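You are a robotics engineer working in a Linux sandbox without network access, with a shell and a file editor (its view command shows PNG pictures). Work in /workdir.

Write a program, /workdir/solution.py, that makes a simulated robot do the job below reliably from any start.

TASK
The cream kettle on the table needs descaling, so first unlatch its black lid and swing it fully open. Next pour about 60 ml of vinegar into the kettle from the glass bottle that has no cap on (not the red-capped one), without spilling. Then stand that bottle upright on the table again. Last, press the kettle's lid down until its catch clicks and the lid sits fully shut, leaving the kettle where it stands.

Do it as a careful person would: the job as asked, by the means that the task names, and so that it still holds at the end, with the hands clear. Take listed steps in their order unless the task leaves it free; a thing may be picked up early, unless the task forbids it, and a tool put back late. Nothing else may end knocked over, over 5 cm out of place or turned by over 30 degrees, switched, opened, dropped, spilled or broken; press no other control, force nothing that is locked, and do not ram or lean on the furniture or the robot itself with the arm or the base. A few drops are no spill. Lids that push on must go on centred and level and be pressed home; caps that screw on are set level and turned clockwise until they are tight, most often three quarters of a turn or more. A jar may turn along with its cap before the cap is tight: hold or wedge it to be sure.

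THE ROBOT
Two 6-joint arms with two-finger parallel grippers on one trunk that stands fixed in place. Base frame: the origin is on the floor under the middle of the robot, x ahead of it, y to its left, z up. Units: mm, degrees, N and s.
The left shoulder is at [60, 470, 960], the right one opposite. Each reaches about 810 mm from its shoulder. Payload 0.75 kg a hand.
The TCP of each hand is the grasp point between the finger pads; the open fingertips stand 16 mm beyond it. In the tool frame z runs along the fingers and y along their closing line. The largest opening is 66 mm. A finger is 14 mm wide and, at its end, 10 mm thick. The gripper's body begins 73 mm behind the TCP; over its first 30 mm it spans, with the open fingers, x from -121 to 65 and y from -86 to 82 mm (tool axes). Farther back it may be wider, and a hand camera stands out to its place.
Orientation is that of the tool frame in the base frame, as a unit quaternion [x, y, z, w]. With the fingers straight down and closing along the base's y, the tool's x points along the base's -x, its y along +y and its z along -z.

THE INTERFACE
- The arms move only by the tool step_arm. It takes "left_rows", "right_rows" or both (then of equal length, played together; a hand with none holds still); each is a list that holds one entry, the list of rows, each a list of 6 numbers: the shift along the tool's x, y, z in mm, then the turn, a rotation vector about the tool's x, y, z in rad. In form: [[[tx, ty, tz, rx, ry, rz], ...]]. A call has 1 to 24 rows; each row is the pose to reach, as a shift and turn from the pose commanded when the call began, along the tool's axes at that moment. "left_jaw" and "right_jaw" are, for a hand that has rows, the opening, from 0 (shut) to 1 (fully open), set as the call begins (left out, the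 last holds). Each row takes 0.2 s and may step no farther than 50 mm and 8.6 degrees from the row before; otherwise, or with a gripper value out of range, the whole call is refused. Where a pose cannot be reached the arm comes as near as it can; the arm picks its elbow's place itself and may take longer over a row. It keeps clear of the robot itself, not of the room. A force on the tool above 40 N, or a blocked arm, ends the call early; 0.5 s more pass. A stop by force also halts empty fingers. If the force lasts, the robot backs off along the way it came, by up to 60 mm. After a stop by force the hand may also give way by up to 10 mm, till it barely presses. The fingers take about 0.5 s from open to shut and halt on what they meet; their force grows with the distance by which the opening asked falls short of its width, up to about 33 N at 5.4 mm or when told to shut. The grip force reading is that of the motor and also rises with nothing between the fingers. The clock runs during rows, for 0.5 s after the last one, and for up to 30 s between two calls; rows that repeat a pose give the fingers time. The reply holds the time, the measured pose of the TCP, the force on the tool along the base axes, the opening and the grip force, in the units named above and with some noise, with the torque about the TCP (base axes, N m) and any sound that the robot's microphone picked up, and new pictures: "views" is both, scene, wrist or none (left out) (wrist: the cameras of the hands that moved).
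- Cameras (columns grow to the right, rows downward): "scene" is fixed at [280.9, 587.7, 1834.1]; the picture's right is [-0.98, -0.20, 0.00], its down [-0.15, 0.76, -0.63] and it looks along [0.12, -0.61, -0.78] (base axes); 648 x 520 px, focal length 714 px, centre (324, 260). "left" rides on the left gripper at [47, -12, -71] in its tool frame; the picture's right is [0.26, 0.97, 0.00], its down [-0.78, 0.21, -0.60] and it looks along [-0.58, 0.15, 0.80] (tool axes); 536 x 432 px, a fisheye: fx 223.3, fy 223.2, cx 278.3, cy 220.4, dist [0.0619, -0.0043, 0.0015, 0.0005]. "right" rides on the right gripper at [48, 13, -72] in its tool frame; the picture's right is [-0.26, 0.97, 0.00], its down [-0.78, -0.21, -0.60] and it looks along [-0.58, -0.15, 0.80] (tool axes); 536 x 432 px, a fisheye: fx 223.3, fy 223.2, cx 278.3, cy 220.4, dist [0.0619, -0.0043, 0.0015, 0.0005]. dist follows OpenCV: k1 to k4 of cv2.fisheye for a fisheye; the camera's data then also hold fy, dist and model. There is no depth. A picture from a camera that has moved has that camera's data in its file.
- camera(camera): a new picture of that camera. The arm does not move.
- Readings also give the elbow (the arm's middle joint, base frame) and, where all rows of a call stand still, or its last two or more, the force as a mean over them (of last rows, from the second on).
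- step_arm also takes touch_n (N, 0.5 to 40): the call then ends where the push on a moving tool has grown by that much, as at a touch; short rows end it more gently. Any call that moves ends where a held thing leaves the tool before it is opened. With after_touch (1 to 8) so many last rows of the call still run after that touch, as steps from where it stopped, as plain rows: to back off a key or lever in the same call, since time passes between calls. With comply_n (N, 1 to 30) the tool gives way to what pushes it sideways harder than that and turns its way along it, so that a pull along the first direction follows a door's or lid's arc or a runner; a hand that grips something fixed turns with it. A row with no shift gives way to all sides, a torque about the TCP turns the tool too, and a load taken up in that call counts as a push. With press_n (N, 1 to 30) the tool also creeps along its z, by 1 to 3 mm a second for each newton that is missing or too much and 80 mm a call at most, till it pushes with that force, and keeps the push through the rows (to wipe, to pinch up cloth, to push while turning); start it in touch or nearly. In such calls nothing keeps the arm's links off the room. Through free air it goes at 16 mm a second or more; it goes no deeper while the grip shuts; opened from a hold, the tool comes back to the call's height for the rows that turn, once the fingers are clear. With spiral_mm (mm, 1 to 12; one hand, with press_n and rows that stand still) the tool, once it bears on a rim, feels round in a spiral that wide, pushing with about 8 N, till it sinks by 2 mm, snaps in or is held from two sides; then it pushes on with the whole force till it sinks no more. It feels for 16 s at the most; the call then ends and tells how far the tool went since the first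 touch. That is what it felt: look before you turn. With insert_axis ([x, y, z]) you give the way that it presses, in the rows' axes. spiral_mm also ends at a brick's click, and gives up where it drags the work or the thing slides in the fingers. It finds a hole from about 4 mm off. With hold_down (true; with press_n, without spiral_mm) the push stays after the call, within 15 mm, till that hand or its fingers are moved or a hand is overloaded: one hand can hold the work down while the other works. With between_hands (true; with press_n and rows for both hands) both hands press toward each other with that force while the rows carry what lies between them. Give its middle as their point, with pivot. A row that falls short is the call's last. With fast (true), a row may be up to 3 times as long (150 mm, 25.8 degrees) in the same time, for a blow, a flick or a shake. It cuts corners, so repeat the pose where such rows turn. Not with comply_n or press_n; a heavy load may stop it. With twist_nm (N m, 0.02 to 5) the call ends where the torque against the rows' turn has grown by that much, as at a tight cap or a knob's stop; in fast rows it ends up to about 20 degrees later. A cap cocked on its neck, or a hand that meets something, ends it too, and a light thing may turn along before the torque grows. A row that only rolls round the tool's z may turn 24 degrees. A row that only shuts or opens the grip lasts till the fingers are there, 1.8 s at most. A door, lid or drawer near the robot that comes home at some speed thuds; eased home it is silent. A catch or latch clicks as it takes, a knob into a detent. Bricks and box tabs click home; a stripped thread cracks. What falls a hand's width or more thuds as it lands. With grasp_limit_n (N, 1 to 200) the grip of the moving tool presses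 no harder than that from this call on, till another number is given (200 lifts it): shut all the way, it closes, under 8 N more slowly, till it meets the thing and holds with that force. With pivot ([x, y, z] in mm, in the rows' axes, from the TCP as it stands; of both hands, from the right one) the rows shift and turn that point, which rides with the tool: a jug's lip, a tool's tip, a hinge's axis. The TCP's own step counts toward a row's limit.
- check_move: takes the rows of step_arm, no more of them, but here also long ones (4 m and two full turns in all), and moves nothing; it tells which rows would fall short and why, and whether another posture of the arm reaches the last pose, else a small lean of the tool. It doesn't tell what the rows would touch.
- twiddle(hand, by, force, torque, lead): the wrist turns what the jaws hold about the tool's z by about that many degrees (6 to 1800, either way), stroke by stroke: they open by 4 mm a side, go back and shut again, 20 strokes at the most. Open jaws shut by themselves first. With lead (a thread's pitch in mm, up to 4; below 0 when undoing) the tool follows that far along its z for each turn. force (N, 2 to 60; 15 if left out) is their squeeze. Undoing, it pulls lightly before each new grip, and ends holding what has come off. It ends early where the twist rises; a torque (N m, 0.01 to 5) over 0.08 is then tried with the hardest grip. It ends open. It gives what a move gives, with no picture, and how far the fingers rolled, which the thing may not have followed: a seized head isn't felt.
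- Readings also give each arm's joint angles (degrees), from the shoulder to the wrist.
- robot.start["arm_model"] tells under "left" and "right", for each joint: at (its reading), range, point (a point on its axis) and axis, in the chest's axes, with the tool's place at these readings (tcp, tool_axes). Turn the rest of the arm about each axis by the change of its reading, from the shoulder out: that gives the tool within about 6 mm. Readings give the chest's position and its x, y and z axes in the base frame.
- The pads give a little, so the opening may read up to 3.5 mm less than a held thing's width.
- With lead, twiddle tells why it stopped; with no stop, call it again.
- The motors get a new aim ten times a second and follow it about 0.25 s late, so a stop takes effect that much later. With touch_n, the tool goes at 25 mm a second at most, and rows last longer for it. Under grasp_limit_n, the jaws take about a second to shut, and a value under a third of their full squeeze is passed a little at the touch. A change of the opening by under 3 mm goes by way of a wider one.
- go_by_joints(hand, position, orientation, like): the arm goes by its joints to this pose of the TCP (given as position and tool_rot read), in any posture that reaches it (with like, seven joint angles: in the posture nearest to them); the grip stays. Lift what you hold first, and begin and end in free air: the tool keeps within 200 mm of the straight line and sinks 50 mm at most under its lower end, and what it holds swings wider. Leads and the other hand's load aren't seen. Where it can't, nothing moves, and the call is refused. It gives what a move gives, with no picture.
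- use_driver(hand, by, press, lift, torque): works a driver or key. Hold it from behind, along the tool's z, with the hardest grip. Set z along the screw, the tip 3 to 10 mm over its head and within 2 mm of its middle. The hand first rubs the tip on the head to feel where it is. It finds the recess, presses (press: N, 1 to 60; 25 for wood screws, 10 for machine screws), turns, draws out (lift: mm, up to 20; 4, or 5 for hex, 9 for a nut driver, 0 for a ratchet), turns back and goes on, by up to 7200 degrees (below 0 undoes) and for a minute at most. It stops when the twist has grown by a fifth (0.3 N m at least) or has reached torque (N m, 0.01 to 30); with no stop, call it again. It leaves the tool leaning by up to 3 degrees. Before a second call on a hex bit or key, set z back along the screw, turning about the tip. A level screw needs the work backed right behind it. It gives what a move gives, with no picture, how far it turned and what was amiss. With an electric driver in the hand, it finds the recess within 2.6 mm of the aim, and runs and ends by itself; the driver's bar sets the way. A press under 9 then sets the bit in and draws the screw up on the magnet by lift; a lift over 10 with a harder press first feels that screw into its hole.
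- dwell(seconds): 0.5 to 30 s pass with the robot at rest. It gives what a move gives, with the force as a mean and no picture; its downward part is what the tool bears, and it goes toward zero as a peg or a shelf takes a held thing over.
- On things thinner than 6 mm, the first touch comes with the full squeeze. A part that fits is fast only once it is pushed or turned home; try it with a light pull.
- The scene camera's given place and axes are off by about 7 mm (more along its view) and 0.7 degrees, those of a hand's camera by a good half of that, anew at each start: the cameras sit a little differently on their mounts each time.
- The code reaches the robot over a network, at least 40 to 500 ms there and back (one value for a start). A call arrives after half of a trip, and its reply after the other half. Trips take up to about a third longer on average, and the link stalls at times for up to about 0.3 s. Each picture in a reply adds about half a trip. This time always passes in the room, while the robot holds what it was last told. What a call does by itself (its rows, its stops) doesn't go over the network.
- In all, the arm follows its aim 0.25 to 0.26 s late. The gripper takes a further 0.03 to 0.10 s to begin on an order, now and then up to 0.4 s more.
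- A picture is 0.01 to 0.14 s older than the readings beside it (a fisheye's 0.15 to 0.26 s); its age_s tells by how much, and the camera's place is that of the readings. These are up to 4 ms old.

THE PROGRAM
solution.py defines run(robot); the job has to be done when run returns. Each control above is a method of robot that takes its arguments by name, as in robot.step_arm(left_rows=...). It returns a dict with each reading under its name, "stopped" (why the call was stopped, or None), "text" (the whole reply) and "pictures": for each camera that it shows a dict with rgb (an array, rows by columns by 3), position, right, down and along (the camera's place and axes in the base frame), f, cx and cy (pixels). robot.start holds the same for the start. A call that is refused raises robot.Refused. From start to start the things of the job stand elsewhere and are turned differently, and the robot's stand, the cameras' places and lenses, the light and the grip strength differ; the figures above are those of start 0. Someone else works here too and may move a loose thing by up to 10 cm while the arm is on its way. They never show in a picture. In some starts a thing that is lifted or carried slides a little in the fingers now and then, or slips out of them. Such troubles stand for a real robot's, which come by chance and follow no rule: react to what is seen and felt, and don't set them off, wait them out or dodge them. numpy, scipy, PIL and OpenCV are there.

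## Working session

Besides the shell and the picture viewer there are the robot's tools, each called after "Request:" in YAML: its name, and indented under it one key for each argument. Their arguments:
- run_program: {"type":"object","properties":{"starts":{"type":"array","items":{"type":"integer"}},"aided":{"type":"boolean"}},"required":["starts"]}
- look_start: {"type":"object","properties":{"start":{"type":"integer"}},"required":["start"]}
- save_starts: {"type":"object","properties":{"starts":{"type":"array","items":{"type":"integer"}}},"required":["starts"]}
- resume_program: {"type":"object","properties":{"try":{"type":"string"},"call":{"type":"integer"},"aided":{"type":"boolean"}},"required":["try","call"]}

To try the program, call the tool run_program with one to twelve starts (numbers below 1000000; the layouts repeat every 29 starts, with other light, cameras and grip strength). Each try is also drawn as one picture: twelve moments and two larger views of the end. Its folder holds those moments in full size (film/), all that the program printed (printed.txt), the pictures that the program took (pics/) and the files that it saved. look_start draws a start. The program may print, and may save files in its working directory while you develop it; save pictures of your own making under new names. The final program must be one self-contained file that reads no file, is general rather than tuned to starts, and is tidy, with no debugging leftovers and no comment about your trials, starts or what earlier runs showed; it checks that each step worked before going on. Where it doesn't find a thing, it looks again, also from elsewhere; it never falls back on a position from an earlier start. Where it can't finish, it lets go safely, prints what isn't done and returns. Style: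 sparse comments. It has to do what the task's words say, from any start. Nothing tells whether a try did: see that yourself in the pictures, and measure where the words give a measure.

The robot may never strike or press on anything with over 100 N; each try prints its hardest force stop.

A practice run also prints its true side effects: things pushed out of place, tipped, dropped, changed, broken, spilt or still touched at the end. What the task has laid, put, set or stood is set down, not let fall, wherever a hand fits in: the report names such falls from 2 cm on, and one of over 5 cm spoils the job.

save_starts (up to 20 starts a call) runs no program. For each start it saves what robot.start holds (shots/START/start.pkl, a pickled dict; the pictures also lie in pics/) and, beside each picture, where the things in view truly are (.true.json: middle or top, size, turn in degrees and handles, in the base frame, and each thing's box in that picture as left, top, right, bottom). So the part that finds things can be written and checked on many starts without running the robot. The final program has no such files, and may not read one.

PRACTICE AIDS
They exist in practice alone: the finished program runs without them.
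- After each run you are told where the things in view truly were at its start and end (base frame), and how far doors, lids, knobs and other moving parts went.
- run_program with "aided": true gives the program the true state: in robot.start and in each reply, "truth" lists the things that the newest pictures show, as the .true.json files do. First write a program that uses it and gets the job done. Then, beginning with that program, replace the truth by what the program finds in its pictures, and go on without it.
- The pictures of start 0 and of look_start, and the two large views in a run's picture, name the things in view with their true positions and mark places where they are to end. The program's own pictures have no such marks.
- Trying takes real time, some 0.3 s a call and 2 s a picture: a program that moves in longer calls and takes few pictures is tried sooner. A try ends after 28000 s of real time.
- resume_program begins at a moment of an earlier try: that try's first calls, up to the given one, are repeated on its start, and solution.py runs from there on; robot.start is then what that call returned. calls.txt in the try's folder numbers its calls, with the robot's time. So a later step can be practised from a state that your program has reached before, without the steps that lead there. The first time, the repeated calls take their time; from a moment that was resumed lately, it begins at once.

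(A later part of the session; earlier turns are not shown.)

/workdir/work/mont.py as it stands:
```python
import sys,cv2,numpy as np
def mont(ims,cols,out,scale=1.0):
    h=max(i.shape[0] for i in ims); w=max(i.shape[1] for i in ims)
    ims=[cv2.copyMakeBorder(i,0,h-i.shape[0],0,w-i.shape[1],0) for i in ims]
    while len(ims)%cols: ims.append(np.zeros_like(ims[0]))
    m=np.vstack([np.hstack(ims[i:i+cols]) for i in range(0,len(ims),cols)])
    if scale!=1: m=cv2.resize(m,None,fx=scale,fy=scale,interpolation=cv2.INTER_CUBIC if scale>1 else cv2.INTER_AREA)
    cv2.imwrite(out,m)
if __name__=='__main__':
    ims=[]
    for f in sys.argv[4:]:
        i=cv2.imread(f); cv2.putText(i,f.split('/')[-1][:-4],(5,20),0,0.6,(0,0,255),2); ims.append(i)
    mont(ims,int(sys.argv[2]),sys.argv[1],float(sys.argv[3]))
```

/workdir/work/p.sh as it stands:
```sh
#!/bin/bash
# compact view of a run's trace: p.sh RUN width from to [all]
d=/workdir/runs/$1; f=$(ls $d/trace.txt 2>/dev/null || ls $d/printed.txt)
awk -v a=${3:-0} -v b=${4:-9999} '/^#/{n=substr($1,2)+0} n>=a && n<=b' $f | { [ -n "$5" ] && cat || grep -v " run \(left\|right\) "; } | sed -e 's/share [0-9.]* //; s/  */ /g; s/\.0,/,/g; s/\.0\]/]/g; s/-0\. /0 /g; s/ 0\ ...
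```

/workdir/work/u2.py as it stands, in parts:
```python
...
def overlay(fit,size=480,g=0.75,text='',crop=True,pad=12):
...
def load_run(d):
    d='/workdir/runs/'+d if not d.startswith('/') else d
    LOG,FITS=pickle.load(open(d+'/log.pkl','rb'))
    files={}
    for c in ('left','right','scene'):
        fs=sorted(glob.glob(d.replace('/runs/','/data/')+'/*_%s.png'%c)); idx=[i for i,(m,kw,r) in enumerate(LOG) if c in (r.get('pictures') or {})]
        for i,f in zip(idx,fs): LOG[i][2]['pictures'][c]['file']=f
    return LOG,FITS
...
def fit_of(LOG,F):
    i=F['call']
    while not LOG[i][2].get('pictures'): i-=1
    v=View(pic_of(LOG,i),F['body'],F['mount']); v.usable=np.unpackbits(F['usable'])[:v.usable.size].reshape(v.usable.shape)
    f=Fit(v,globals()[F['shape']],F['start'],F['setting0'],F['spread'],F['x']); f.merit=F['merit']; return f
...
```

```bash
cd /workdir/work; ./p.sh 017_start7 190 141 173 all | grep -v "locate\|slid"; ./p.sh 017_start10 170 38 62 all | grep -v "locate"
```

```text
#141 453s run left 19 at [ 299.8 469.6 1155.4] err [-0.7 -0.6 -2. ] q [ 0 -20. 92. -1. 108. 0.] trim [ 0.1 -0.1 0.2 -0.4 -0.4 0 ] F [ 9. -0.3 6.3] open 48.5
#142 453s FIT load Bottle merit 0.34 support 25 x [ 5.4 0 -0.5 0 -1.2 0 0 0 0 0 ] setting -1.0 lid 81.8 [438, 22, 918] -119.0 0 [385, -145, 1053] 3
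#142 453s FIT load Bottle merit 0.35 support 26 x [ 3. 0 -0.5 0 -0.5 0 0 0 0 0 ] setting -1.0 lid 81.8 [438, 22, 918] -119.0 0 [385, -145, 1053] 3
#143 458s run right 12 at [ 495. -271.5 954.3] err [ 1.4 -3.3 0.3] q [ 23. 16. 137. -4. -60. 4.] trim [ 0 0 -0.3 0.3 -0.4 0.2] F [2.6 0.2 5. ] open 55.9
#144 458s FIT load Bottle merit 0.29 support 21 x [-1.3 0 0.3 0 0.9 0 0 0 0 0 ] setting -1.0 lid 81.8 [438, 22, 918] -119.0 0 [485, -255, 952] 5
#145 461s run right 5 at [ 497.1 -269.1 920.1] err [ 3.5 -0.9 12.1] q [ 23. 25. 136. -4. -69. 3.] trim [ 0.1 0.6 -0.1 0.2 -0.3 0.3] F [-9.4 -2.6 13.6] open 56.0
#146 463s run right 1 at [ 497.1 -269. 920.1] err [ 3.5 -0.8 12.1] q [ 23. 25. 135. -4. -69. 3.] trim [ 0.2 1.1 0.1 0.1 0 0.4] F [-3.5 -2.4 14.2] open 56.0
#147 464s run right 1 at [ 497.1 -269. 920.1] err [ 3.5 -0.8 12.1] q [ 23. 25. 135. -4. -69. 3.] trim [ 0.3 1.6 0.3 0 0.2 0.5] F [ 2.1 -0.6 20.8] open 56.0
#148 465s run right 1 at [ 497.1 -269.1 920. ] err [ 3.5 -0.9 12. ] q [ 23. 25. 136. -4. -69. 3.] trim [ 0.4 2.1 0.5 -0.2 0.4 0.6] F [ 2.9 -2.8 22.8] open 56.0
#149 466s run right 1 at [ 497.1 -269. 920. ] err [ 3.5 -0.8 12. ] q [ 23. 25. 136. -3. -69. 3.] trim [ 0.4 2.6 0.7 -0.4 0.6 0.6] F [ 0.8 -2.4 30.4] open 56.0
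#150 469s STOPPED stopped in row 8 (right hand): the force on the tool passed its limit at 40 N (the readings are from after the stop); the commanded pose is now the measured one [ 23. 26. 1
#151 471s STOPPED stopped in row 9 (right hand): the force on the tool passed its limit at 40 N (the readings are from after the stop); the commanded pose is now the measured one [ 23. 26. 1
#152 475s STOPPED stopped in row 15 (right hand): the force on the tool passed its limit at 40 N (the readings are from after the stop); the commanded pose is now the measured one [ 23. 26. 
Trouble: stopped in row 15 (right hand): the force on the tool passed its limit at 40 N (the readings are from after the stop); the commanded pose is now the measured one
#152 475s STEP recover
#153 475s STEP stand_bottle
#154 475s FIT load Bottle merit 0.35 support 25 x [-2.4 0 -2. 0 -1.7 0 0 0 0 0 ] setting -1.0 lid 81.8 [438, 22, 918] -119.0 0 [489, -248, 913] 7
#155 498s run right 5 at [ 485.6 -266.8 918.6] err [ -8. 1.4 -35.4] q [ 24. 19. 137. -5. -59. 5.] trim [ 0.2 1.9 0.2 -0.1 0 0.3] F [ 10.6 2. -16.4] open 56.0
#156 498s FIT load Bottle merit 0.27 support 20 x [-6.1 0 -2.2 0 1.8 0 0 0 0 0 ] setting -1.0 lid 81.8 [438, 22, 918] -119.0 0 [478, -249, 912] 1
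#156 498s FIT load Bottle merit 0.30 support 21 x [-3.6 0 0.3 0 1. 0 0 0 0 0 ] setting -1.0 lid 81.8 [438, 22, 918] -119.0 0 [478, -249, 912] 1
#156 498s FIT load Bottle merit 0.30 support 21 x [-8.1 0 1. 0 2.5 0 0 0 0 0 ] setting -1.0 lid 81.8 [438, 22, 918] -119.0 0 [478, -249, 912] 1
#157 502s run right 2 at [ 490.9 -265.7 918. ] err [-3.5 2.9 -7.7] q [ 24. 19. 136. -5. -56. 5.] trim [0. 1.5 0.1 0 0.1 0.1] F [-9.5 -3.4 0.8] open 56.0
#158 503s run right 1 at [ 491.8 -265.7 917.9] err [-2.6 2.9 -7.8] q [ 24. 19. 136. -5. -56. 5.] trim [-0.2 1.1 0 0.1 -0.1 -0.2] F [-6.1 1.7 -6.5] open 56.0
#159 504s run right 1 at [ 493.7 -268.9 918.5] err [-0.7 -0.3 -7.2] q [ 23. 19. 136. -4. -56. 4.] trim [-0.3 0.8 0 -0.2 -0.3 -0.1] F [-2.3 -0.1 -4.6] open 56.0
#160 505s run right 1 at [ 494.9 -270. 921.2] err [ 0.5 -1.4 -4.5] q [ 23. 19. 136. -5. -57. 4.] trim [-0.2 0.5 0 -0.3 -0.2 0 ] F [-0.2 0.1 -5.8] open 56.0
#161 506s run right 1 at [ 494.7 -269.6 920.9] err [ 0.3 -1. -4.8] q [ 23. 19. 136. -6. -57. 4.] trim [0 0.1 0 0.1 -0.1 -0.1] F [ -0.4 2. -10.3] open 56.0
#162 508s run right 4 at [ 495.6 -270.4 918.1] err [ 1.2 -1.8 6.4] q [ 23. 21. 136. -5. -59. 4.] trim [ 0.1 0.5 0 0.1 0.1 -0.2] F [-6.9 -3.7 10.2] open 56.0
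#163 509s run right 1 at [ 495.8 -270. 918. ] err [ 1.4 -1.4 7.8] q [ 23. 21. 136. -4. -60. 4.] trim [ 0.2 0.3 0.1 0.2 -0.1 0 ] F [-8.4 -3. 7.1] open 56.0
#164 511s run right 1 at [ 496.3 -270.2 917.8] err [ 1.9 -1.6 7.6] q [ 23. 21. 136. -4. -60. 4.] trim [ 0.2 0.1 0.2 0.3 -0.3 0.2] F [-5.8 -3.6 3.5] open 56.0
#165 512s run right 1 at [ 496.5 -270. 917.8] err [ 2.1 -1.4 10.1] q [ 23. 21. 136. -4. -60. 4.] trim [ 0.2 0.1 0.2 0.3 -0.3 0.2] F [-5.3 -3.6 9.1] open 56.0
#166 513s run right 1 at [ 496.8 -270. 917.8] err [ 2.4 -1.4 13.1] q [ 23. 22. 136. -4. -61. 4.] trim [ 0.2 0.1 0.2 0.3 -0.3 0.2] F [-7.3 -5.3 13.9] open 56.0
#167 514s run right 1 at [ 497.1 -270. 918. ] err [ 2.7 -1.4 16.3] q [ 23. 22. 136. -4. -61. 4.] trim [ 0.2 0.1 0.2 0.3 -0.3 0.2] F [-8.6 -4.7 15.4] open 56.0
#167 514s set down [ 2.7 -1.4 6.3] {'name': 'vinegar bottle', 'centre': [489, -252, 912], 'size': [58, 58, 183], 'yaw': 45, 'tilt': 0, 'foot_top_z': [820, 1003]}
#169 518s run right 3 at [ 463.1 -284. 911.3] err [-2. 0.8 -2.1] q [ 23. 19. 143. -5. -65. 4.] trim [ 0 -0.1 0 0.1 -0.1 0.2] F [ 8.8 4.9 -11. ] open 66.0
#170 520s run right 5 at [ 413.5 -308. 916. ] err [-1.1 1. -2.2] q [ 22. 14. 154. -6. -71. 4.] trim [-0.2 -0.3 0 -0.2 0 0.1] F [ 7.6 6.4 -12.3] open 66.0
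#171 520s FIT track Bottle merit 0.45 support 36 x [-2.9 4.2 -1.9 -0.9 -0.5 -0.4 0 0 0 0 ] setting 54.8 lid 81.8 [438, 22, 918] -119.0 0 [489, -252, 911] 0
#172 525s STOPPED None [ 2. -9. 144. -4. -1. 30.] ["right hand out of reach, approached as far as the arm can: row 13 (row 13: the arm can't take that pose from this posture; short by 16.0 m
#173 531s run right 23 at [ 296.8 -470.2 1165.1] err [-3.6 -0.5 6.9] q [ 0 -20. 90. 0 109. 1.] trim [-0.1 0.3 0.2 -0.2 -0.1 -0.1] F [ 1.5 2.2 -8.4] open 66.0
#38 127s run right 1 at [ 437. -319.1 908.3] err [ 1.4 -0.1 0.9] q [ 38. 17. 147. 39. -67. -6.] trim [ 0.2 0 0 0.4 0.2 0.1] F [-7.1 -3. 7.1] open 65.7
#39 128s run right 1 at [ 436.7 -320.4 906.8] err [ 1.1 -1.4 -0.6] q [ 38. 17. 147. 39. -67. -7.] trim [ 0.4 0 0.1 0.3 0 0.3] F [-2.4 -2.8 -0.3] open 65.7
#40 129s run right 1 at [ 435.7 -317.9 906.2] err [ 0.1 1.1 -1.2] q [ 39. 17. 147. 39. -66. -7.] trim [ 0.3 0 0.1 0.3 -0.3 0.3] F [4. 0.7 0.5] open 65.7
#41 130s run right 1 at [ 435.4 -318.9 909.4] err [-0.2 0.1 2. ] q [ 39. 17. 147. 39. -68. -6.] trim [ 0.3 0 0.1 0.3 0 0.3] F [3.4 2. 8.1] open 65.7
#42 130s FIT track Bottle merit 0.40 support 29 x [-1.6 0.1 0 0.1 0.4 -0.4 0 0 0 0 ] setting 82.0 lid 81.7 [376, 0, 918] -57.0 0 [434, -323, 911] 0
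#43 133s run right 1 at [ 435. -319. 907.3] err [-0.4 0 1.5] q [ 39. 17. 147. 39. -68. -6.] trim [ 0.2 0.3 0.1 0.1 -0.2 0.6] F [2.2 0.9 7.8] open 65.7
#45 135s FIT track Bottle merit 0.41 support 29 x [-1.5 0 0.5 0 0.3 0.1 0 0 0 0 ] setting 82.0 lid 81.7 [376, 0, 918] -57.0 0 [434, -323, 912] 0
#46 139s run right 9 at [ 433.1 -318.8 972.8] err [-1.9 0.3 -4.4] q [ 39. 1. 146. 46. -55. -20.] trim [-0.1 -0.6 0 -0.4 -0.3 0.6] F [ 1.5 -0.2 -17.3] open 56.8
#47 139s FIT load Bottle merit 0.39 support 28 x [ 0 0 0.1 0 0.5 0 0 0 0 0 ] setting -1.0 lid 81.7 [376, 0, 918] -57.0 0 [432, -322, 977] 1
#47 139s slid 0.1 0.5
#47 139s STEP gauge
#48 152s run right 20 at [ 395.4 -146.6 1069.3] err [-5.8 -1.3 -0.8] q [ 25. 0 121. -78. -50. 59.] trim [-0.1 -0.1 -0.4 0.2 -0.4 0.3] F [-12.2 -6.2 -4.6] open 56.8
#49 152s FIT load Bottle merit 0.43 support 31 x [ 0.3 0 0 0 0.1 0 0 0 0 0 ] setting -1.0 lid 81.7 [376, 0, 918] -57.0 0 [398, -150, 1076] 4
#49 152s slid 0.3 0.1
#51 162s run left 17 at [ 378.6 -65.4 1195.7] err [ 0.8 -0.2 1.6] q [-51. 32. 33. -27. 68. 26.] trim [ 0.1 -0.2 0.6 -0.5 -0.2 0.2] F [-17. 20.4 -14.6] open 66.1
#52 162s level steps 0.091 0.024 0.13
#52 162s FIT gauge Bottle merit 0.42 support 33 x [-2.1 2.7 2.5 4.2 -1. 0 0 0 0 0 ] setting 71.7 lid 81.7 [376, 0, 918] -57.0 0 [400, -150, 1077] 4
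#52 162s GAUGED 71.7 mm, 0.0 ml after tilt None
#52 162s STEP pour
#52 162s pour plan (180, -90, 260) [ 84. 40. 51. 102. -53. -96.] 6.3082414625189625
#54 176s run left 18 at [ 428. 284.3 1185.1] err [-1.3 0.2 1.7] q [ -1. 16. 71. -71. 111. -83.] trim [ 0.1 0 0.4 -0.4 -0.1 0.1] F [ 3.5 -1.5 4.1] open 66.1
#55 176s FIT sight Kettle merit 0.55 support 82 x [-12.7 0.6 2.8 1.1 -1.7 -1.6 -2.4 -3.6 -0.3 0 ] setting 82.0 lid 81.7 [376, 0, 918] -57.0 0 [401, -150, 1076] 4
Trouble: no free way for the right arm
#55 176s STEP recover
#56 186s run left 14 at [ 303.3 469.5 1156.2] err [ 2.7 -0.3 -2. ] q [ 0 -19. 91. 0 109. -0.] trim [-0.1 -0.2 0.4 -0.1 0.1 0.2] F [12.1 0.7 7.5] open 66.1
#57 186s STEP pour
#58 210s run left 14 at [ 425.7 283.5 1185.2] err [-3.6 -0.6 1.8] q [ -2. 16. 70. -71. 111. -83.] trim [0 0.2 0.2 -0.4 0 0.1] F [-14.6 0.2 -5.5] open 66.1
#59 210s FIT sight Kettle merit 0.56 support 82 x [-12.7 0.9 2.6 1.3 -1.7 -1.6 -1.8 -4.9 -0.4 0 ] setting 82.0 lid 81.7 [376, 0, 918] -57.0 0 [402, -150, 1075] 4
Trouble: no free way for the right arm
#59 210s STEP recover
#60 220s run left 14 at [ 301.9 468.5 1156.4] err [ 1.3 -1.3 -1.8] q [ 0 -19. 91. 0 108. -0.] trim [0 0.1 0.1 -0.2 0.3 0.1] F [8.8 1.2 4.4] open 66.1
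#61 220s STEP pour
#62 245s run left 14 at [ 426.9 286.5 1185.1] err [-2.4 2.4 1.7] q [ -1. 16. 70. -71. 112. -82.] trim [-0.2 0.4 0 -0.3 0.1 0 ] F [-16.7 1.2 -7.2] open 66.1
```

```bash
cd /workdir/work; cat > v3.py <<'E'
from u2 import *
ims=[]
for run,calls in (('017_start7',(41,88,99,141)),('017_start8',(47,122)),('017_start5',(174,))):
    LOG,FITS=load_run(run)
    for c in calls:
        F=[F for F in FITS if F['call']==c and F['tag']=='load'][-1]; ims.append(overlay(fit_of(LOG,F),400,crop=False,text=run[4:]+' %d'%c))
LOG,FITS=load_run('017_start10'); F=[F for F in FITS if F['tag']=='gauge'][0]; ims.append(overlay(fit_of(LOG,F),400,crop=False,text='10 gauge'))
cv2.imwrite('v3.jpg',np.vstack([np.hstack(ims[i:i+4]) for i in range(0,len(ims),4)]),[1,92])
E
python v3.py
```

```text
(no output)
```

View /workdir/work/v3.jpg

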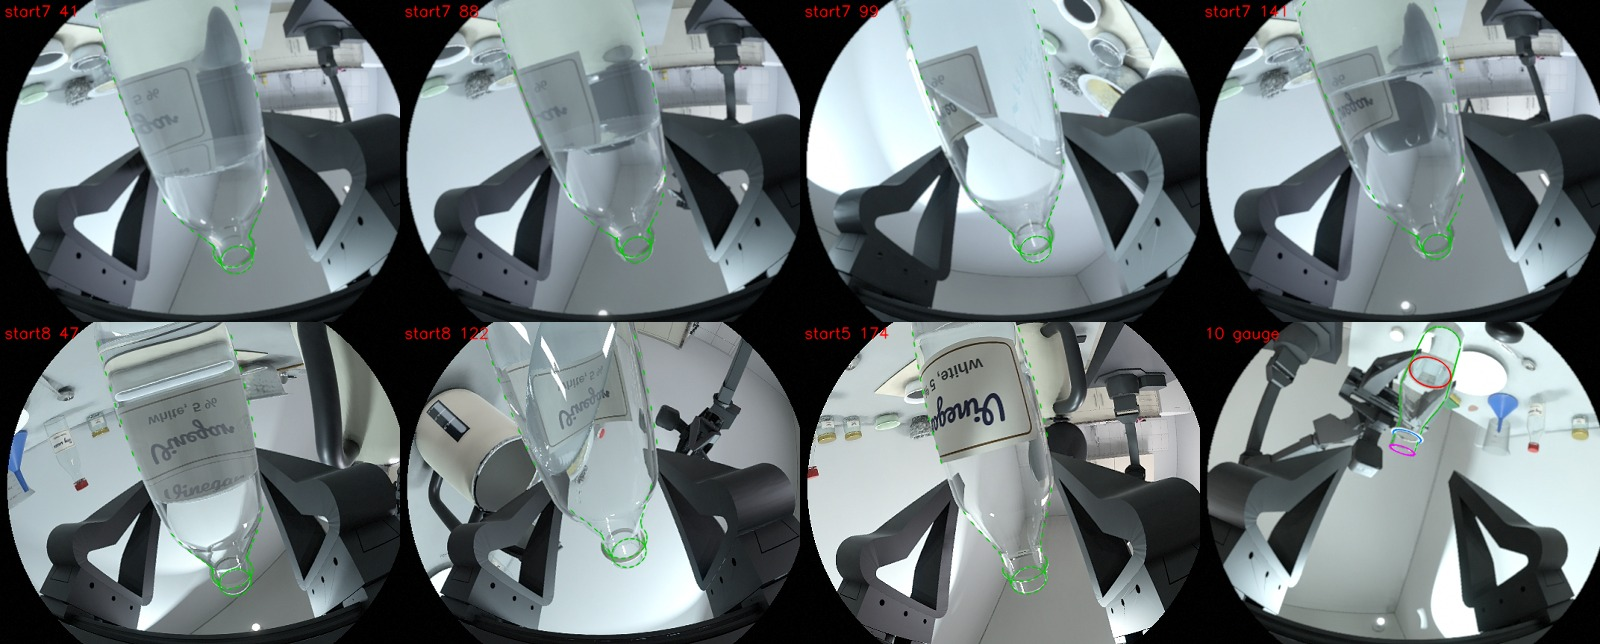

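```bash
cd /workdir; ls; wc -l src/*.py work/dev.py; cat src/a_geom.py src/b_vision.py
```

```text
__pycache__
data
pics
runs
shots
solution.py
src
src_old
start0
work
  175 src/a_geom.py
  247 src/b_vision.py
  157 src/c_shapes.py
   55 src/d_find.py
  105 src/e_arm.py
  100 src/f_world.py
  231 src/g_plan.py
  445 src/h_job.py
   63 work/dev.py
 1578 total
import contextlib
import copy
import math

import cv2
import numpy as np
from scipy.spatial.distance import cdist
from scipy.spatial.transform import Rotation

X, Y, UP = np.eye(3)


# ---- Geometry ----

def norm(v):
    v = np.asarray(v, float)
    return v / np.maximum(np.linalg.norm(v, axis=-1, keepdims=True), 1e-9)


def turn(axis, deg):
    return cv2.Rodrigues(norm(axis) * math.radians(deg))[0]


def rotvec(R):
    return Rotation.from_matrix(R).as_rotvec()


def pose(R=np.eye(3), p=(0, 0, 0)):
    T = np.eye(4)
    T[:3, :3], T[:3, 3] = R, p
    return T


def shift(*p):
    return pose(p=p)


def nudge(x):
    return pose(cv2.Rodrigues(np.radians(x[3:6]))[0], x[:3])


def inv(T):
    return pose(T[:3, :3].T, -T[:3, :3].T @ T[:3, 3])


def apply(T, points):
    return np.asarray(points, float) @ T[:3, :3].T + T[:3, 3]


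def heading(deg):
    return turn(UP, deg)[:, 0]


def bearing(v):
    return math.degrees(math.atan2(v[1], v[0]))


def gap(A, B):
    return np.linalg.norm(A[:3, 3] - B[:3, 3]), math.degrees(np.linalg.norm(rotvec(A[:3, :3].T @ B[:3, :3])))


def line(A, B, mm=30.0, deg=6.0):
    d, a = gap(A, B)
    n, w = max(1, math.ceil(max(d / mm, a / deg))), rotvec(A[:3, :3].T @ B[:3, :3])
    return [pose(A[:3, :3] @ cv2.Rodrigues(w * s)[0], A[:3, 3] + s * (B[:3, 3] - A[:3, 3]))
            for s in np.arange(1, n + 1) / n]


def spaced(points, n):
    """n points along a polyline, with their tangents."""
    points = np.asarray(points, float)
    s = np.r_[0, np.cumsum(np.linalg.norm(np.diff(points, axis=0), axis=1))]
    t, h = (np.arange(n) + 0.5) / n * s[-1], s[-1] / n / 2
    before, here, after = (np.column_stack([np.interp(t + d, s, c) for c in points.T]) for d in (-h, 0, h))
    return here, norm(after - before)


def circle(r, z, n, lo=0.0, hi=360.0):
    """Points, tangents and outward directions of a level arc."""
    a = np.radians(lo + (np.arange(n) + 0.5) / n * (hi - lo))
    out = np.column_stack([np.cos(a), np.sin(a), 0 * a])
    return out * r + UP * z, np.cross(UP, out), out


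def to_revolved(P, profile):
    """Signed distance to a solid of revolution given as (z, r) pairs."""
    r, z = np.hypot(P[..., 0], P[..., 1]), P[..., 2]
    side = r - np.interp(z, profile[:, 0], profile[:, 1])
    ends = np.maximum(profile[0, 0] - z, z - profile[-1, 0])
    return np.hypot(np.maximum(side, 0), np.maximum(ends, 0)) + np.minimum(np.maximum(side, ends), 0)


def to_polyline(P, corners):
    corners, best = np.asarray(corners, float), np.inf
    for a, b in zip(corners, corners[1:]):
        s = np.clip((P - a) @ (b - a) / ((b - a) @ (b - a)), 0, 1)
        best = np.minimum(best, ((P - a - s[..., None] * (b - a)) ** 2).sum(-1))
    return np.sqrt(best)


# ---- The arms' kinematics ----

SHOULDER = {'left': np.array([60.0, 470.0, 960.0]), 'right': np.array([60.0, -470.0, 960.0])}
UPPER, FORE, HAND = (60.0, 300.0), 300.0, 200.0
LOW = np.array([-175, -104, 2, -175, -105, -175.0])
HIGH = np.array([175, 70, 178, 175, 126, 175.0])
JOINT_STEP = np.array([3.5, 3.5, 4.5, 7, 7, 7])
SIGNS = {'left': np.array([-1, 1, 1, -1, 1, -1.0]), 'right': np.ones(6)}
LEVEL = turn(Y, 90)


def tool_axes(azimuth, dip, roll=0.0):
    """Fingers point along the azimuth, dipped below the horizon; unrolled, the camera is underneath."""
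    return turn(UP, azimuth) @ turn(Y, dip) @ LEVEL @ turn(UP, roll)


def forward(side, q):
    """Tool pose, elbow and wrist for six joint angles."""
    R = turn(UP, q[0]) @ turn(Y, q[1])
    elbow = SHOULDER[side] + R @ [UPPER[0], 0, UPPER[1]]
    R = R @ turn(Y, q[2] - 90)
    wrist = elbow + R[:, 0] * FORE
    R = R @ turn(X, q[3]) @ turn(Y, q[4]) @ turn(X, q[5])
    return pose(R @ LEVEL, wrist + R[:, 0] * HAND), elbow, wrist


def postures(side, T, spare=0.0):
    """The joint angles, elbow up and that far within their ranges, that reach a tool pose."""
    w = T[:3, 3] - HAND * T[:3, 2] - SHOULDER[side]
    out, d, upper = math.hypot(w[0], w[1]), np.linalg.norm(w), math.hypot(*UPPER)
    if not 60 < d < upper + FORE - 0.5:
        return []
    lean = math.degrees(math.atan2(*UPPER))
    a0 = bearing(w)
    a1 = math.degrees(math.atan2(out, w[2]) - math.acos((upper ** 2 + d * d - FORE ** 2) / (2 * upper * d))) - lean
    a2 = 180 - math.degrees(math.acos((upper ** 2 + FORE ** 2 - d * d) / (2 * upper * FORE))) + lean
    M = (turn(UP, a0) @ turn(Y, a1 + a2 - 90)).T @ T[:3, :3] @ LEVEL.T
    found = []
    for s in (1, -1):
        wrist = np.degrees([math.atan2(s * M[1, 0], -s * M[2, 0]), s * math.acos(min(max(M[0, 0], -1), 1)),
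                            math.atan2(s * M[0, 1], s * M[0, 2])])
        q = np.array([a0, a1, a2, *wrist])
        if np.all(q > LOW + spare) and np.all(q < HIGH - spare):
            found.append(q)
    return found


def follow(side, path, q, spare=0.0, jump=40.0):
    """Joint angles along a path of poses, or None where the arm cannot follow it smoothly."""
    qs = []
    for T in path:
        options = [o for o in postures(side, T, spare) if np.abs(o - q).max() < jump]
        if not options:
            return None
        q = options[0]
        qs.append(q)
    return np.array(qs)


def nearest(qs, q):
    return min(qs, key=lambda other: np.abs(other - q).sum())


def timed(corners, pace=1.0):
    """Rows of joint angles through the corners, easing in and out. A wrist that comes straight only bends."""
    corners = np.array(corners)
    for i, (a, b) in enumerate(zip(corners, corners[1:])):
        if a[4] * b[4] < 0:
            straight = np.tile(a + (b - a) * a[4] / (a[4] - b[4]), (4, 1))
            straight[:, 4] = np.sign(a[4]) * np.array([10, 4, -4, -10])
            return np.vstack([timed([*corners[:i + 1], straight[0]], pace), straight[1:3],
                              timed([straight[3], *corners[i + 1:]], pace)])
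    s = np.r_[0, np.cumsum(np.abs(np.diff(corners, axis=0) / JOINT_STEP).max(1) / pace + 1e-6)]
    steps = np.r_[0.3, 0.65, np.ones(max(0, math.ceil(s[-1] - 1.9))), 0.65, 0.3]
    return np.column_stack([np.interp(np.cumsum(steps) / steps.sum() * s[-1], s, c) for c in corners.T])


# ---- Fitting outlines to pictures ----

STEP, ANY, DARK, LIGHT = range(4)
KIND, WEIGHT = 12, 13


def edges(P, along, bright=UP, kind=STEP, weight=1.0):
    """Outline rows: place, tangent, way to the brighter side, motion with the shape's setting, kind, weight."""
    rest = [np.broadcast_to(v, (len(P), n)) for v, n in ((along, 3), (bright, 3), (0, 3), (kind, 1), (weight, 1))]
    return np.hstack([P, *rest])


def moved(T, E):
    return np.hstack([apply(T, E[:, :3]), (E[:, 3:12].reshape(-1, 3) @ T[:3, :3].T).reshape(-1, 9), E[:, 12:]])


def flanks(profile, n, eye, **kw):
    """Both sides of a surface of revolution, given as (z, r) pairs, as seen from the eye."""
    zr, t = spaced(profile, n)
    z, r, nr, nz = zr[:, 0], zr[:, 1], t[:, 0], -t[:, 1]
    c = (r - nz * (eye[2] - z) / np.maximum(nr, 1e-6)) / max(math.hypot(eye[0], eye[1]), 1e-6)
    parts = []
    for s in (-1, 1):
        a = math.atan2(eye[1], eye[0]) + s * np.arccos(np.clip(c, -1, 1))
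        out = np.column_stack([np.cos(a), np.sin(a), 0 * a])
        P, N = out * r[:, None] + UP * z[:, None], out * nr[:, None] + UP * nz[:, None]
        E = edges(P, norm(np.cross(N, eye - P)), N, **kw)
        E[:, WEIGHT] *= np.abs(c) < 0.98
        parts.append(E)
    return np.vstack(parts)


def tube(centres, along, radius, eye, **kw):
    to_eye = eye - centres
    flat = to_eye - along * np.sum(to_eye * along, 1, keepdims=True)
    k = np.minimum(radius / np.linalg.norm(flat, axis=1, keepdims=True), 0.99)
    parts = []
    for s in (-1, 1):
        N = s * norm(np.cross(along, to_eye)) * np.sqrt(1 - k * k) + norm(flat) * k
        E = edges(centres + radius * N, along, N, **kw)
        E[:, WEIGHT] *= np.linalg.norm(flat, axis=1) > 0.3 * np.linalg.norm(to_eye, axis=1)
        parts.append(E)
    return np.vstack(parts)


def sample(image, uv):
    uv = uv.astype(np.float32)
    return cv2.remap(image, uv[..., 0], uv[..., 1], cv2.INTER_LINEAR, borderMode=cv2.BORDER_REPLICATE)


def clearness(response, level, contrast):
    c = np.maximum(response, 0) / ((level + 30) * contrast)
    return c * c / (1 + c * c)


class View:
    """One picture and its lens. The camera sits at body @ mount; body is the hand, or the scene camera itself."""

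    def __init__(self, pic, body=None, mount=np.eye(4)):
        self.rgb = np.asarray(pic['rgb'])[..., :3].astype(np.float32)
        self.smooth = cv2.GaussianBlur(self.rgb, (0, 0), 0.6)
        self.f, self.c = np.array([pic['f'], pic.get('fy', pic['f'])]), np.array([pic['cx'], pic['cy']])
        self.dist = pic['dist'] if pic.get('model') == 'fisheye' else None
        if body is None:
            axes = np.column_stack([pic['right'], pic['down'], pic['along']])
            body = pose(Rotation.from_matrix(axes).as_matrix(), pic['position'])
        self.body, self.mount, self.maps = body, mount, {}
        self.usable = np.zeros(self.rgb.shape[:2], np.uint8)
        self.usable[4:-4, 4:-4] = 1

    def about(self, body, camera):
        """The same picture, with the camera at that pose and its errors reckoned about another body."""
        view = copy.copy(self)
        view.body, view.mount = body, inv(body) @ camera
        return view

    def pixels(self, P):
        """Pixels of points given in the camera's frame."""
        if self.dist is None:
            return P[..., :2] / np.maximum(P[..., 2:], 1.0) * self.f + self.c
        r = np.maximum(np.hypot(P[..., 0], P[..., 1]), 1e-9)
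        t, k = np.arctan2(r, P[..., 2]), self.dist
        bent = t * (1 + t * t * (k[0] + t * t * (k[1] + t * t * (k[2] + t * t * k[3]))))
        return P[..., :2] * (bent / r)[..., None] * self.f + self.c

    def indices(self, uv):
        h, w = self.usable.shape
        return np.clip(uv[..., 1] + 0.5, 0, h - 1).astype(int), np.clip(uv[..., 0] + 0.5, 0, w - 1).astype(int)

    def shows(self, uv):
        return self.usable[self.indices(uv)] > 0

    def project(self, E):
        """Pixels and unit normals (to the brighter side) of an outline given in the camera's frame."""
        uv = self.pixels(E[:, :3])
        t = norm(self.pixels(E[:, :3] + 0.5 * E[:, 3:6]) - uv)
        n = np.column_stack([t[:, 1], -t[:, 0]])
        side = np.sum((self.pixels(E[:, :3] + 0.5 * E[:, 6:9]) - uv) * n, 1)
        return uv, n * np.where(side < 0, -1, 1)[:, None]

    def nearest_edges(self, E, reach, contrast):
        """For each outline point: where the likeliest edge lies along its normal, and how clear it is."""
        uv, n = self.project(E)
        s = np.arange(-reach - 2, reach + 2.1, 0.5)
        across, t = uv[:, None] + s[:, None] * n[:, None], np.column_stack([-n[:, 1], n[:, 0]])
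        p = sum(sample(self.smooth, across + k * t[:, None]) for k in (-1.5, 0, 1.5)) / 3
        odd, even = p[:, 5:-1] - p[:, 1:-5], 1.6 * (p[:, 3:-3] - (p[:, :-6] + p[:, 6:]) / 2)
        raw = np.choose(E[:, KIND, None].astype(int),
                        [odd.mean(2), np.sqrt((odd ** 2 + even ** 2).mean(2)), -even.mean(2), even.mean(2)])
        a, b, c = raw[:, :-2], raw[:, 1:-1], raw[:, 2:]
        where = s[4:-4] + 0.25 * np.clip((a - c) / np.minimum(a - 2 * b + c, -1e-6), -1, 1)
        clear = clearness(b, p[:, 4:-4].mean(2), contrast) * ((b >= a) & (b > c))
        k, rows = (clear * np.exp(-1.5 * (where / reach) ** 2)).argmax(1), np.arange(len(E))
        return uv + where[rows, k, None] * n, n, clear[rows, k]

    def edge_maps(self, contrast, slack):
        """How clear an edge of each kind and of each of 16 directions lies within slack pixels."""
        if (contrast, slack) not in self.maps:
            g = cv2.GaussianBlur(self.rgb.mean(2), (0, 0), 1.0)
            gx, gy, gxx, gxy, gyy = (cv2.Sobel(g, -1, *d) / 4 for d in ((1, 0), (0, 1), (2, 0), (1, 1), (0, 2)))
            maps = np.zeros((4, 16) + g.shape, np.uint8)
            disc = cv2.getStructuringElement(cv2.MORPH_ELLIPSE, (2 * slack + 1,) * 2)
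            for k in range(8):
                c, s = math.cos(k * math.pi / 8), math.sin(k * math.pi / 8)
                odd, aside = 1.3 * (gx * c + gy * s), 1.3 * np.abs(gy * c - gx * s)
                bend = 3 * (gxx * c * c + 2 * gxy * c * s + gyy * s * s)
                even = np.abs(bend) - np.abs(3 * (gxx + gyy) - bend)
                either = np.maximum(np.abs(odd) - aside, even)
                for kind, slots, response in ((STEP, [k], odd - aside), (STEP, [k + 8], -odd - aside),
                                              (ANY, [k, k + 8], either), (DARK, [k, k + 8], even * (bend > 0)),
                                              (LIGHT, [k, k + 8], even * (bend < 0))):
                    clear = (255 * clearness(response, g, contrast)).astype(np.uint8)
                    maps[kind, slots] = cv2.blur(cv2.dilate(clear, disc), (3, 3))
            self.maps[contrast, slack] = maps
        return self.maps[contrast, slack]

    def merits(self, E, P, contrast, slack):
        """How well the outline E matches when its points are put at each of the placings P."""
        n = self.project(E)[1]
        slot = np.round(np.arctan2(n[:, 1], n[:, 0]) * 8 / math.pi).astype(int) % 16
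        at = self.indices(self.pixels(P))
        w = self.usable[at] * E[:, WEIGHT]
        found = self.edge_maps(contrast, slack)[(E[:, KIND].astype(int), slot) + at] / 255
        return (found * w).sum(-1) / (0.6 * w.sum(-1) + 0.4 * E[:, WEIGHT].sum() + 1e-6)


class Fit:
    """A shape placed in a view. The unknowns: the error of the camera's body (6), the shape's slide and
    turn on the table (3) and its setting (1); spread says how far each may be off."""

    def __init__(self, view, shape, place, setting, spread, x=(0,) * 10):
        self.view, self.shape, self.start, self.setting0 = view, shape, place, setting
        self.spread, self.x = np.maximum(spread, 1e-3), np.array(x, float)

    def placed(self, x):
        T = self.start @ pose(turn(UP, x[8]))
        T[:2, 3] += x[6:8]
        return T

    def in_body(self, x):
        return inv(self.view.body @ nudge(x)) @ self.placed(x)

    def in_camera(self, x):
        return inv(self.view.mount) @ self.in_body(x)

    place = property(lambda self: self.placed(self.x))
    held = property(lambda self: self.in_body(self.x))
    setting = property(lambda self: self.setting0 + self.x[9])

    def outline(self):
        T = self.in_camera(self.x)
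        E = self.shape.outline(inv(T)[:3, 3], self.setting)
        return E[E[:, WEIGHT] > 0]

    def refine(self, reaches=(8, 6, 4, 3, 3)):
        view = self.view
        for reach in reaches:
            E, x0 = self.outline(), self.x.copy()
            seen = moved(self.in_camera(x0), E)
            weight = E[:, WEIGHT] * view.shows(view.pixels(seen[:, :3]))
            target, n, clear = view.nearest_edges(seen, reach, self.shape.contrast)

            def misses(x):
                P = apply(self.in_camera(x), E[:, :3] + (x[9] - x0[9]) * E[:, 9:12])
                return np.sum((view.pixels(P) - target) * n, 1)

            r = misses(x0)
            J = np.column_stack([(misses(x0 + 0.01 * d) - r) / 0.01 for d in np.eye(10)])
            dx, prior = np.zeros(10), (0.6 + reach / 4) ** 2 / self.spread ** 2
            for scale in (reach / 2, reach / 3, reach / 4, reach / 5, reach / 5):
                w = weight * clear / (1 + ((r + J @ dx) / scale) ** 2)
                H = J.T @ (J * w[:, None]) + np.diag(prior)
                dx = -np.linalg.solve(H, J.T @ (w * r) + prior * x0)
            self.x = x0 + dx
        self.support = weight @ (clear * np.exp(-0.5 * (r + J @ dx) ** 2))
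        self.share = self.support / (weight.sum() + 5)
        self.merit = self.support / (0.6 * weight.sum() + 0.4 * E[:, WEIGHT].sum() + 5) \
            - 0.002 * np.sum((self.x / self.spread) ** 2)
        self.covariance = np.linalg.inv(H) * (0.6 + reach / 4) ** 2
        return self

    def search(self, keep=4, tries=6000):
        """Draw placings within the spread, then refine the likeliest of them."""
        E, T = self.outline(), self.in_camera(self.x)
        seen = moved(T, E)
        J = np.stack([(apply(self.in_camera(self.x + 0.01 * d), E[:, :3] + 0.01 * d[9] * E[:, 9:12]) - seen[:, :3]) * 100
                      for d in np.eye(10)])
        rng = np.random.default_rng(0)
        xs = rng.normal(size=(tries, 10)) * self.spread * 1.2
        seeds = np.zeros((1, 10))
        for slack, count, narrow in ((5, 40, 0.25), (3, 4 * keep, 0)):
            xs = np.vstack([xs, seeds])
            P = (seen[:, :3] + np.tensordot(xs, J, 1)).astype(np.float32)
            merit = self.view.merits(seen, P, self.shape.contrast, slack) - 0.002 * np.sum((xs / self.spread) ** 2, 1)
            seeds = xs[np.argsort(-merit)[:count]]
            xs = (seeds + rng.normal(size=(tries // 2 // count, count, 10)) * self.spread * narrow).reshape(-1, 10)
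        chosen = []
        for x in seeds:
            uv = self.view.pixels(seen[:, :3] + np.tensordot(x, J, 1))
            if len(chosen) < keep and all(np.abs(uv - other).mean() > 2.5 for _, other in chosen):
                chosen.append((x, uv))
        fits = [Fit(self.view, self.shape, self.start, self.setting0, self.spread, self.x + x).refine((12, 8, 6, 4, 3, 3))
                for x in [x for x, _ in chosen] + [0]]
        return max(fits, key=lambda fit: fit.merit)


def scan(view, shape, setting, low, high, height, step, slack, keep, yaw=0.0):
    """The likeliest places for a shape that stands at that height anywhere between two corners."""
    camera = inv(view.body @ view.mount)
    span = np.arange(-45, 45, step) + step / 2
    offsets = np.stack(np.meshgrid(span, span, [0]), -1).reshape(-1, 3)
    places, merits = [], []
    for x in np.arange(low[0] + 45, high[0] + 45, 90):
        for y in np.arange(low[1] + 45, high[1] + 45, 90):
            T = camera @ pose(turn(UP, yaw), [x, y, height])
            if view.shows(view.pixels(apply(T, [[0, 0, 0], [0, 0, 100], [0, 0, 200]]))).any():
                E = shape.outline(inv(T)[:3, 3], setting)
                E = moved(T, E[E[:, WEIGHT] > 0])
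                merits += list(view.merits(E, E[:, :3] + (offsets @ camera[:3, :3].T)[:, None], shape.contrast, slack))
                places += list(offsets + [x, y, height])
    places, merits, best = np.array(places), np.array(merits), []
    while len(best) < keep and len(merits) and merits.max() > 0:
        best.append((places[merits.argmax()], merits.max()))
        merits[np.linalg.norm(places - best[-1][0], axis=1) < 25] = 0
    return best
```

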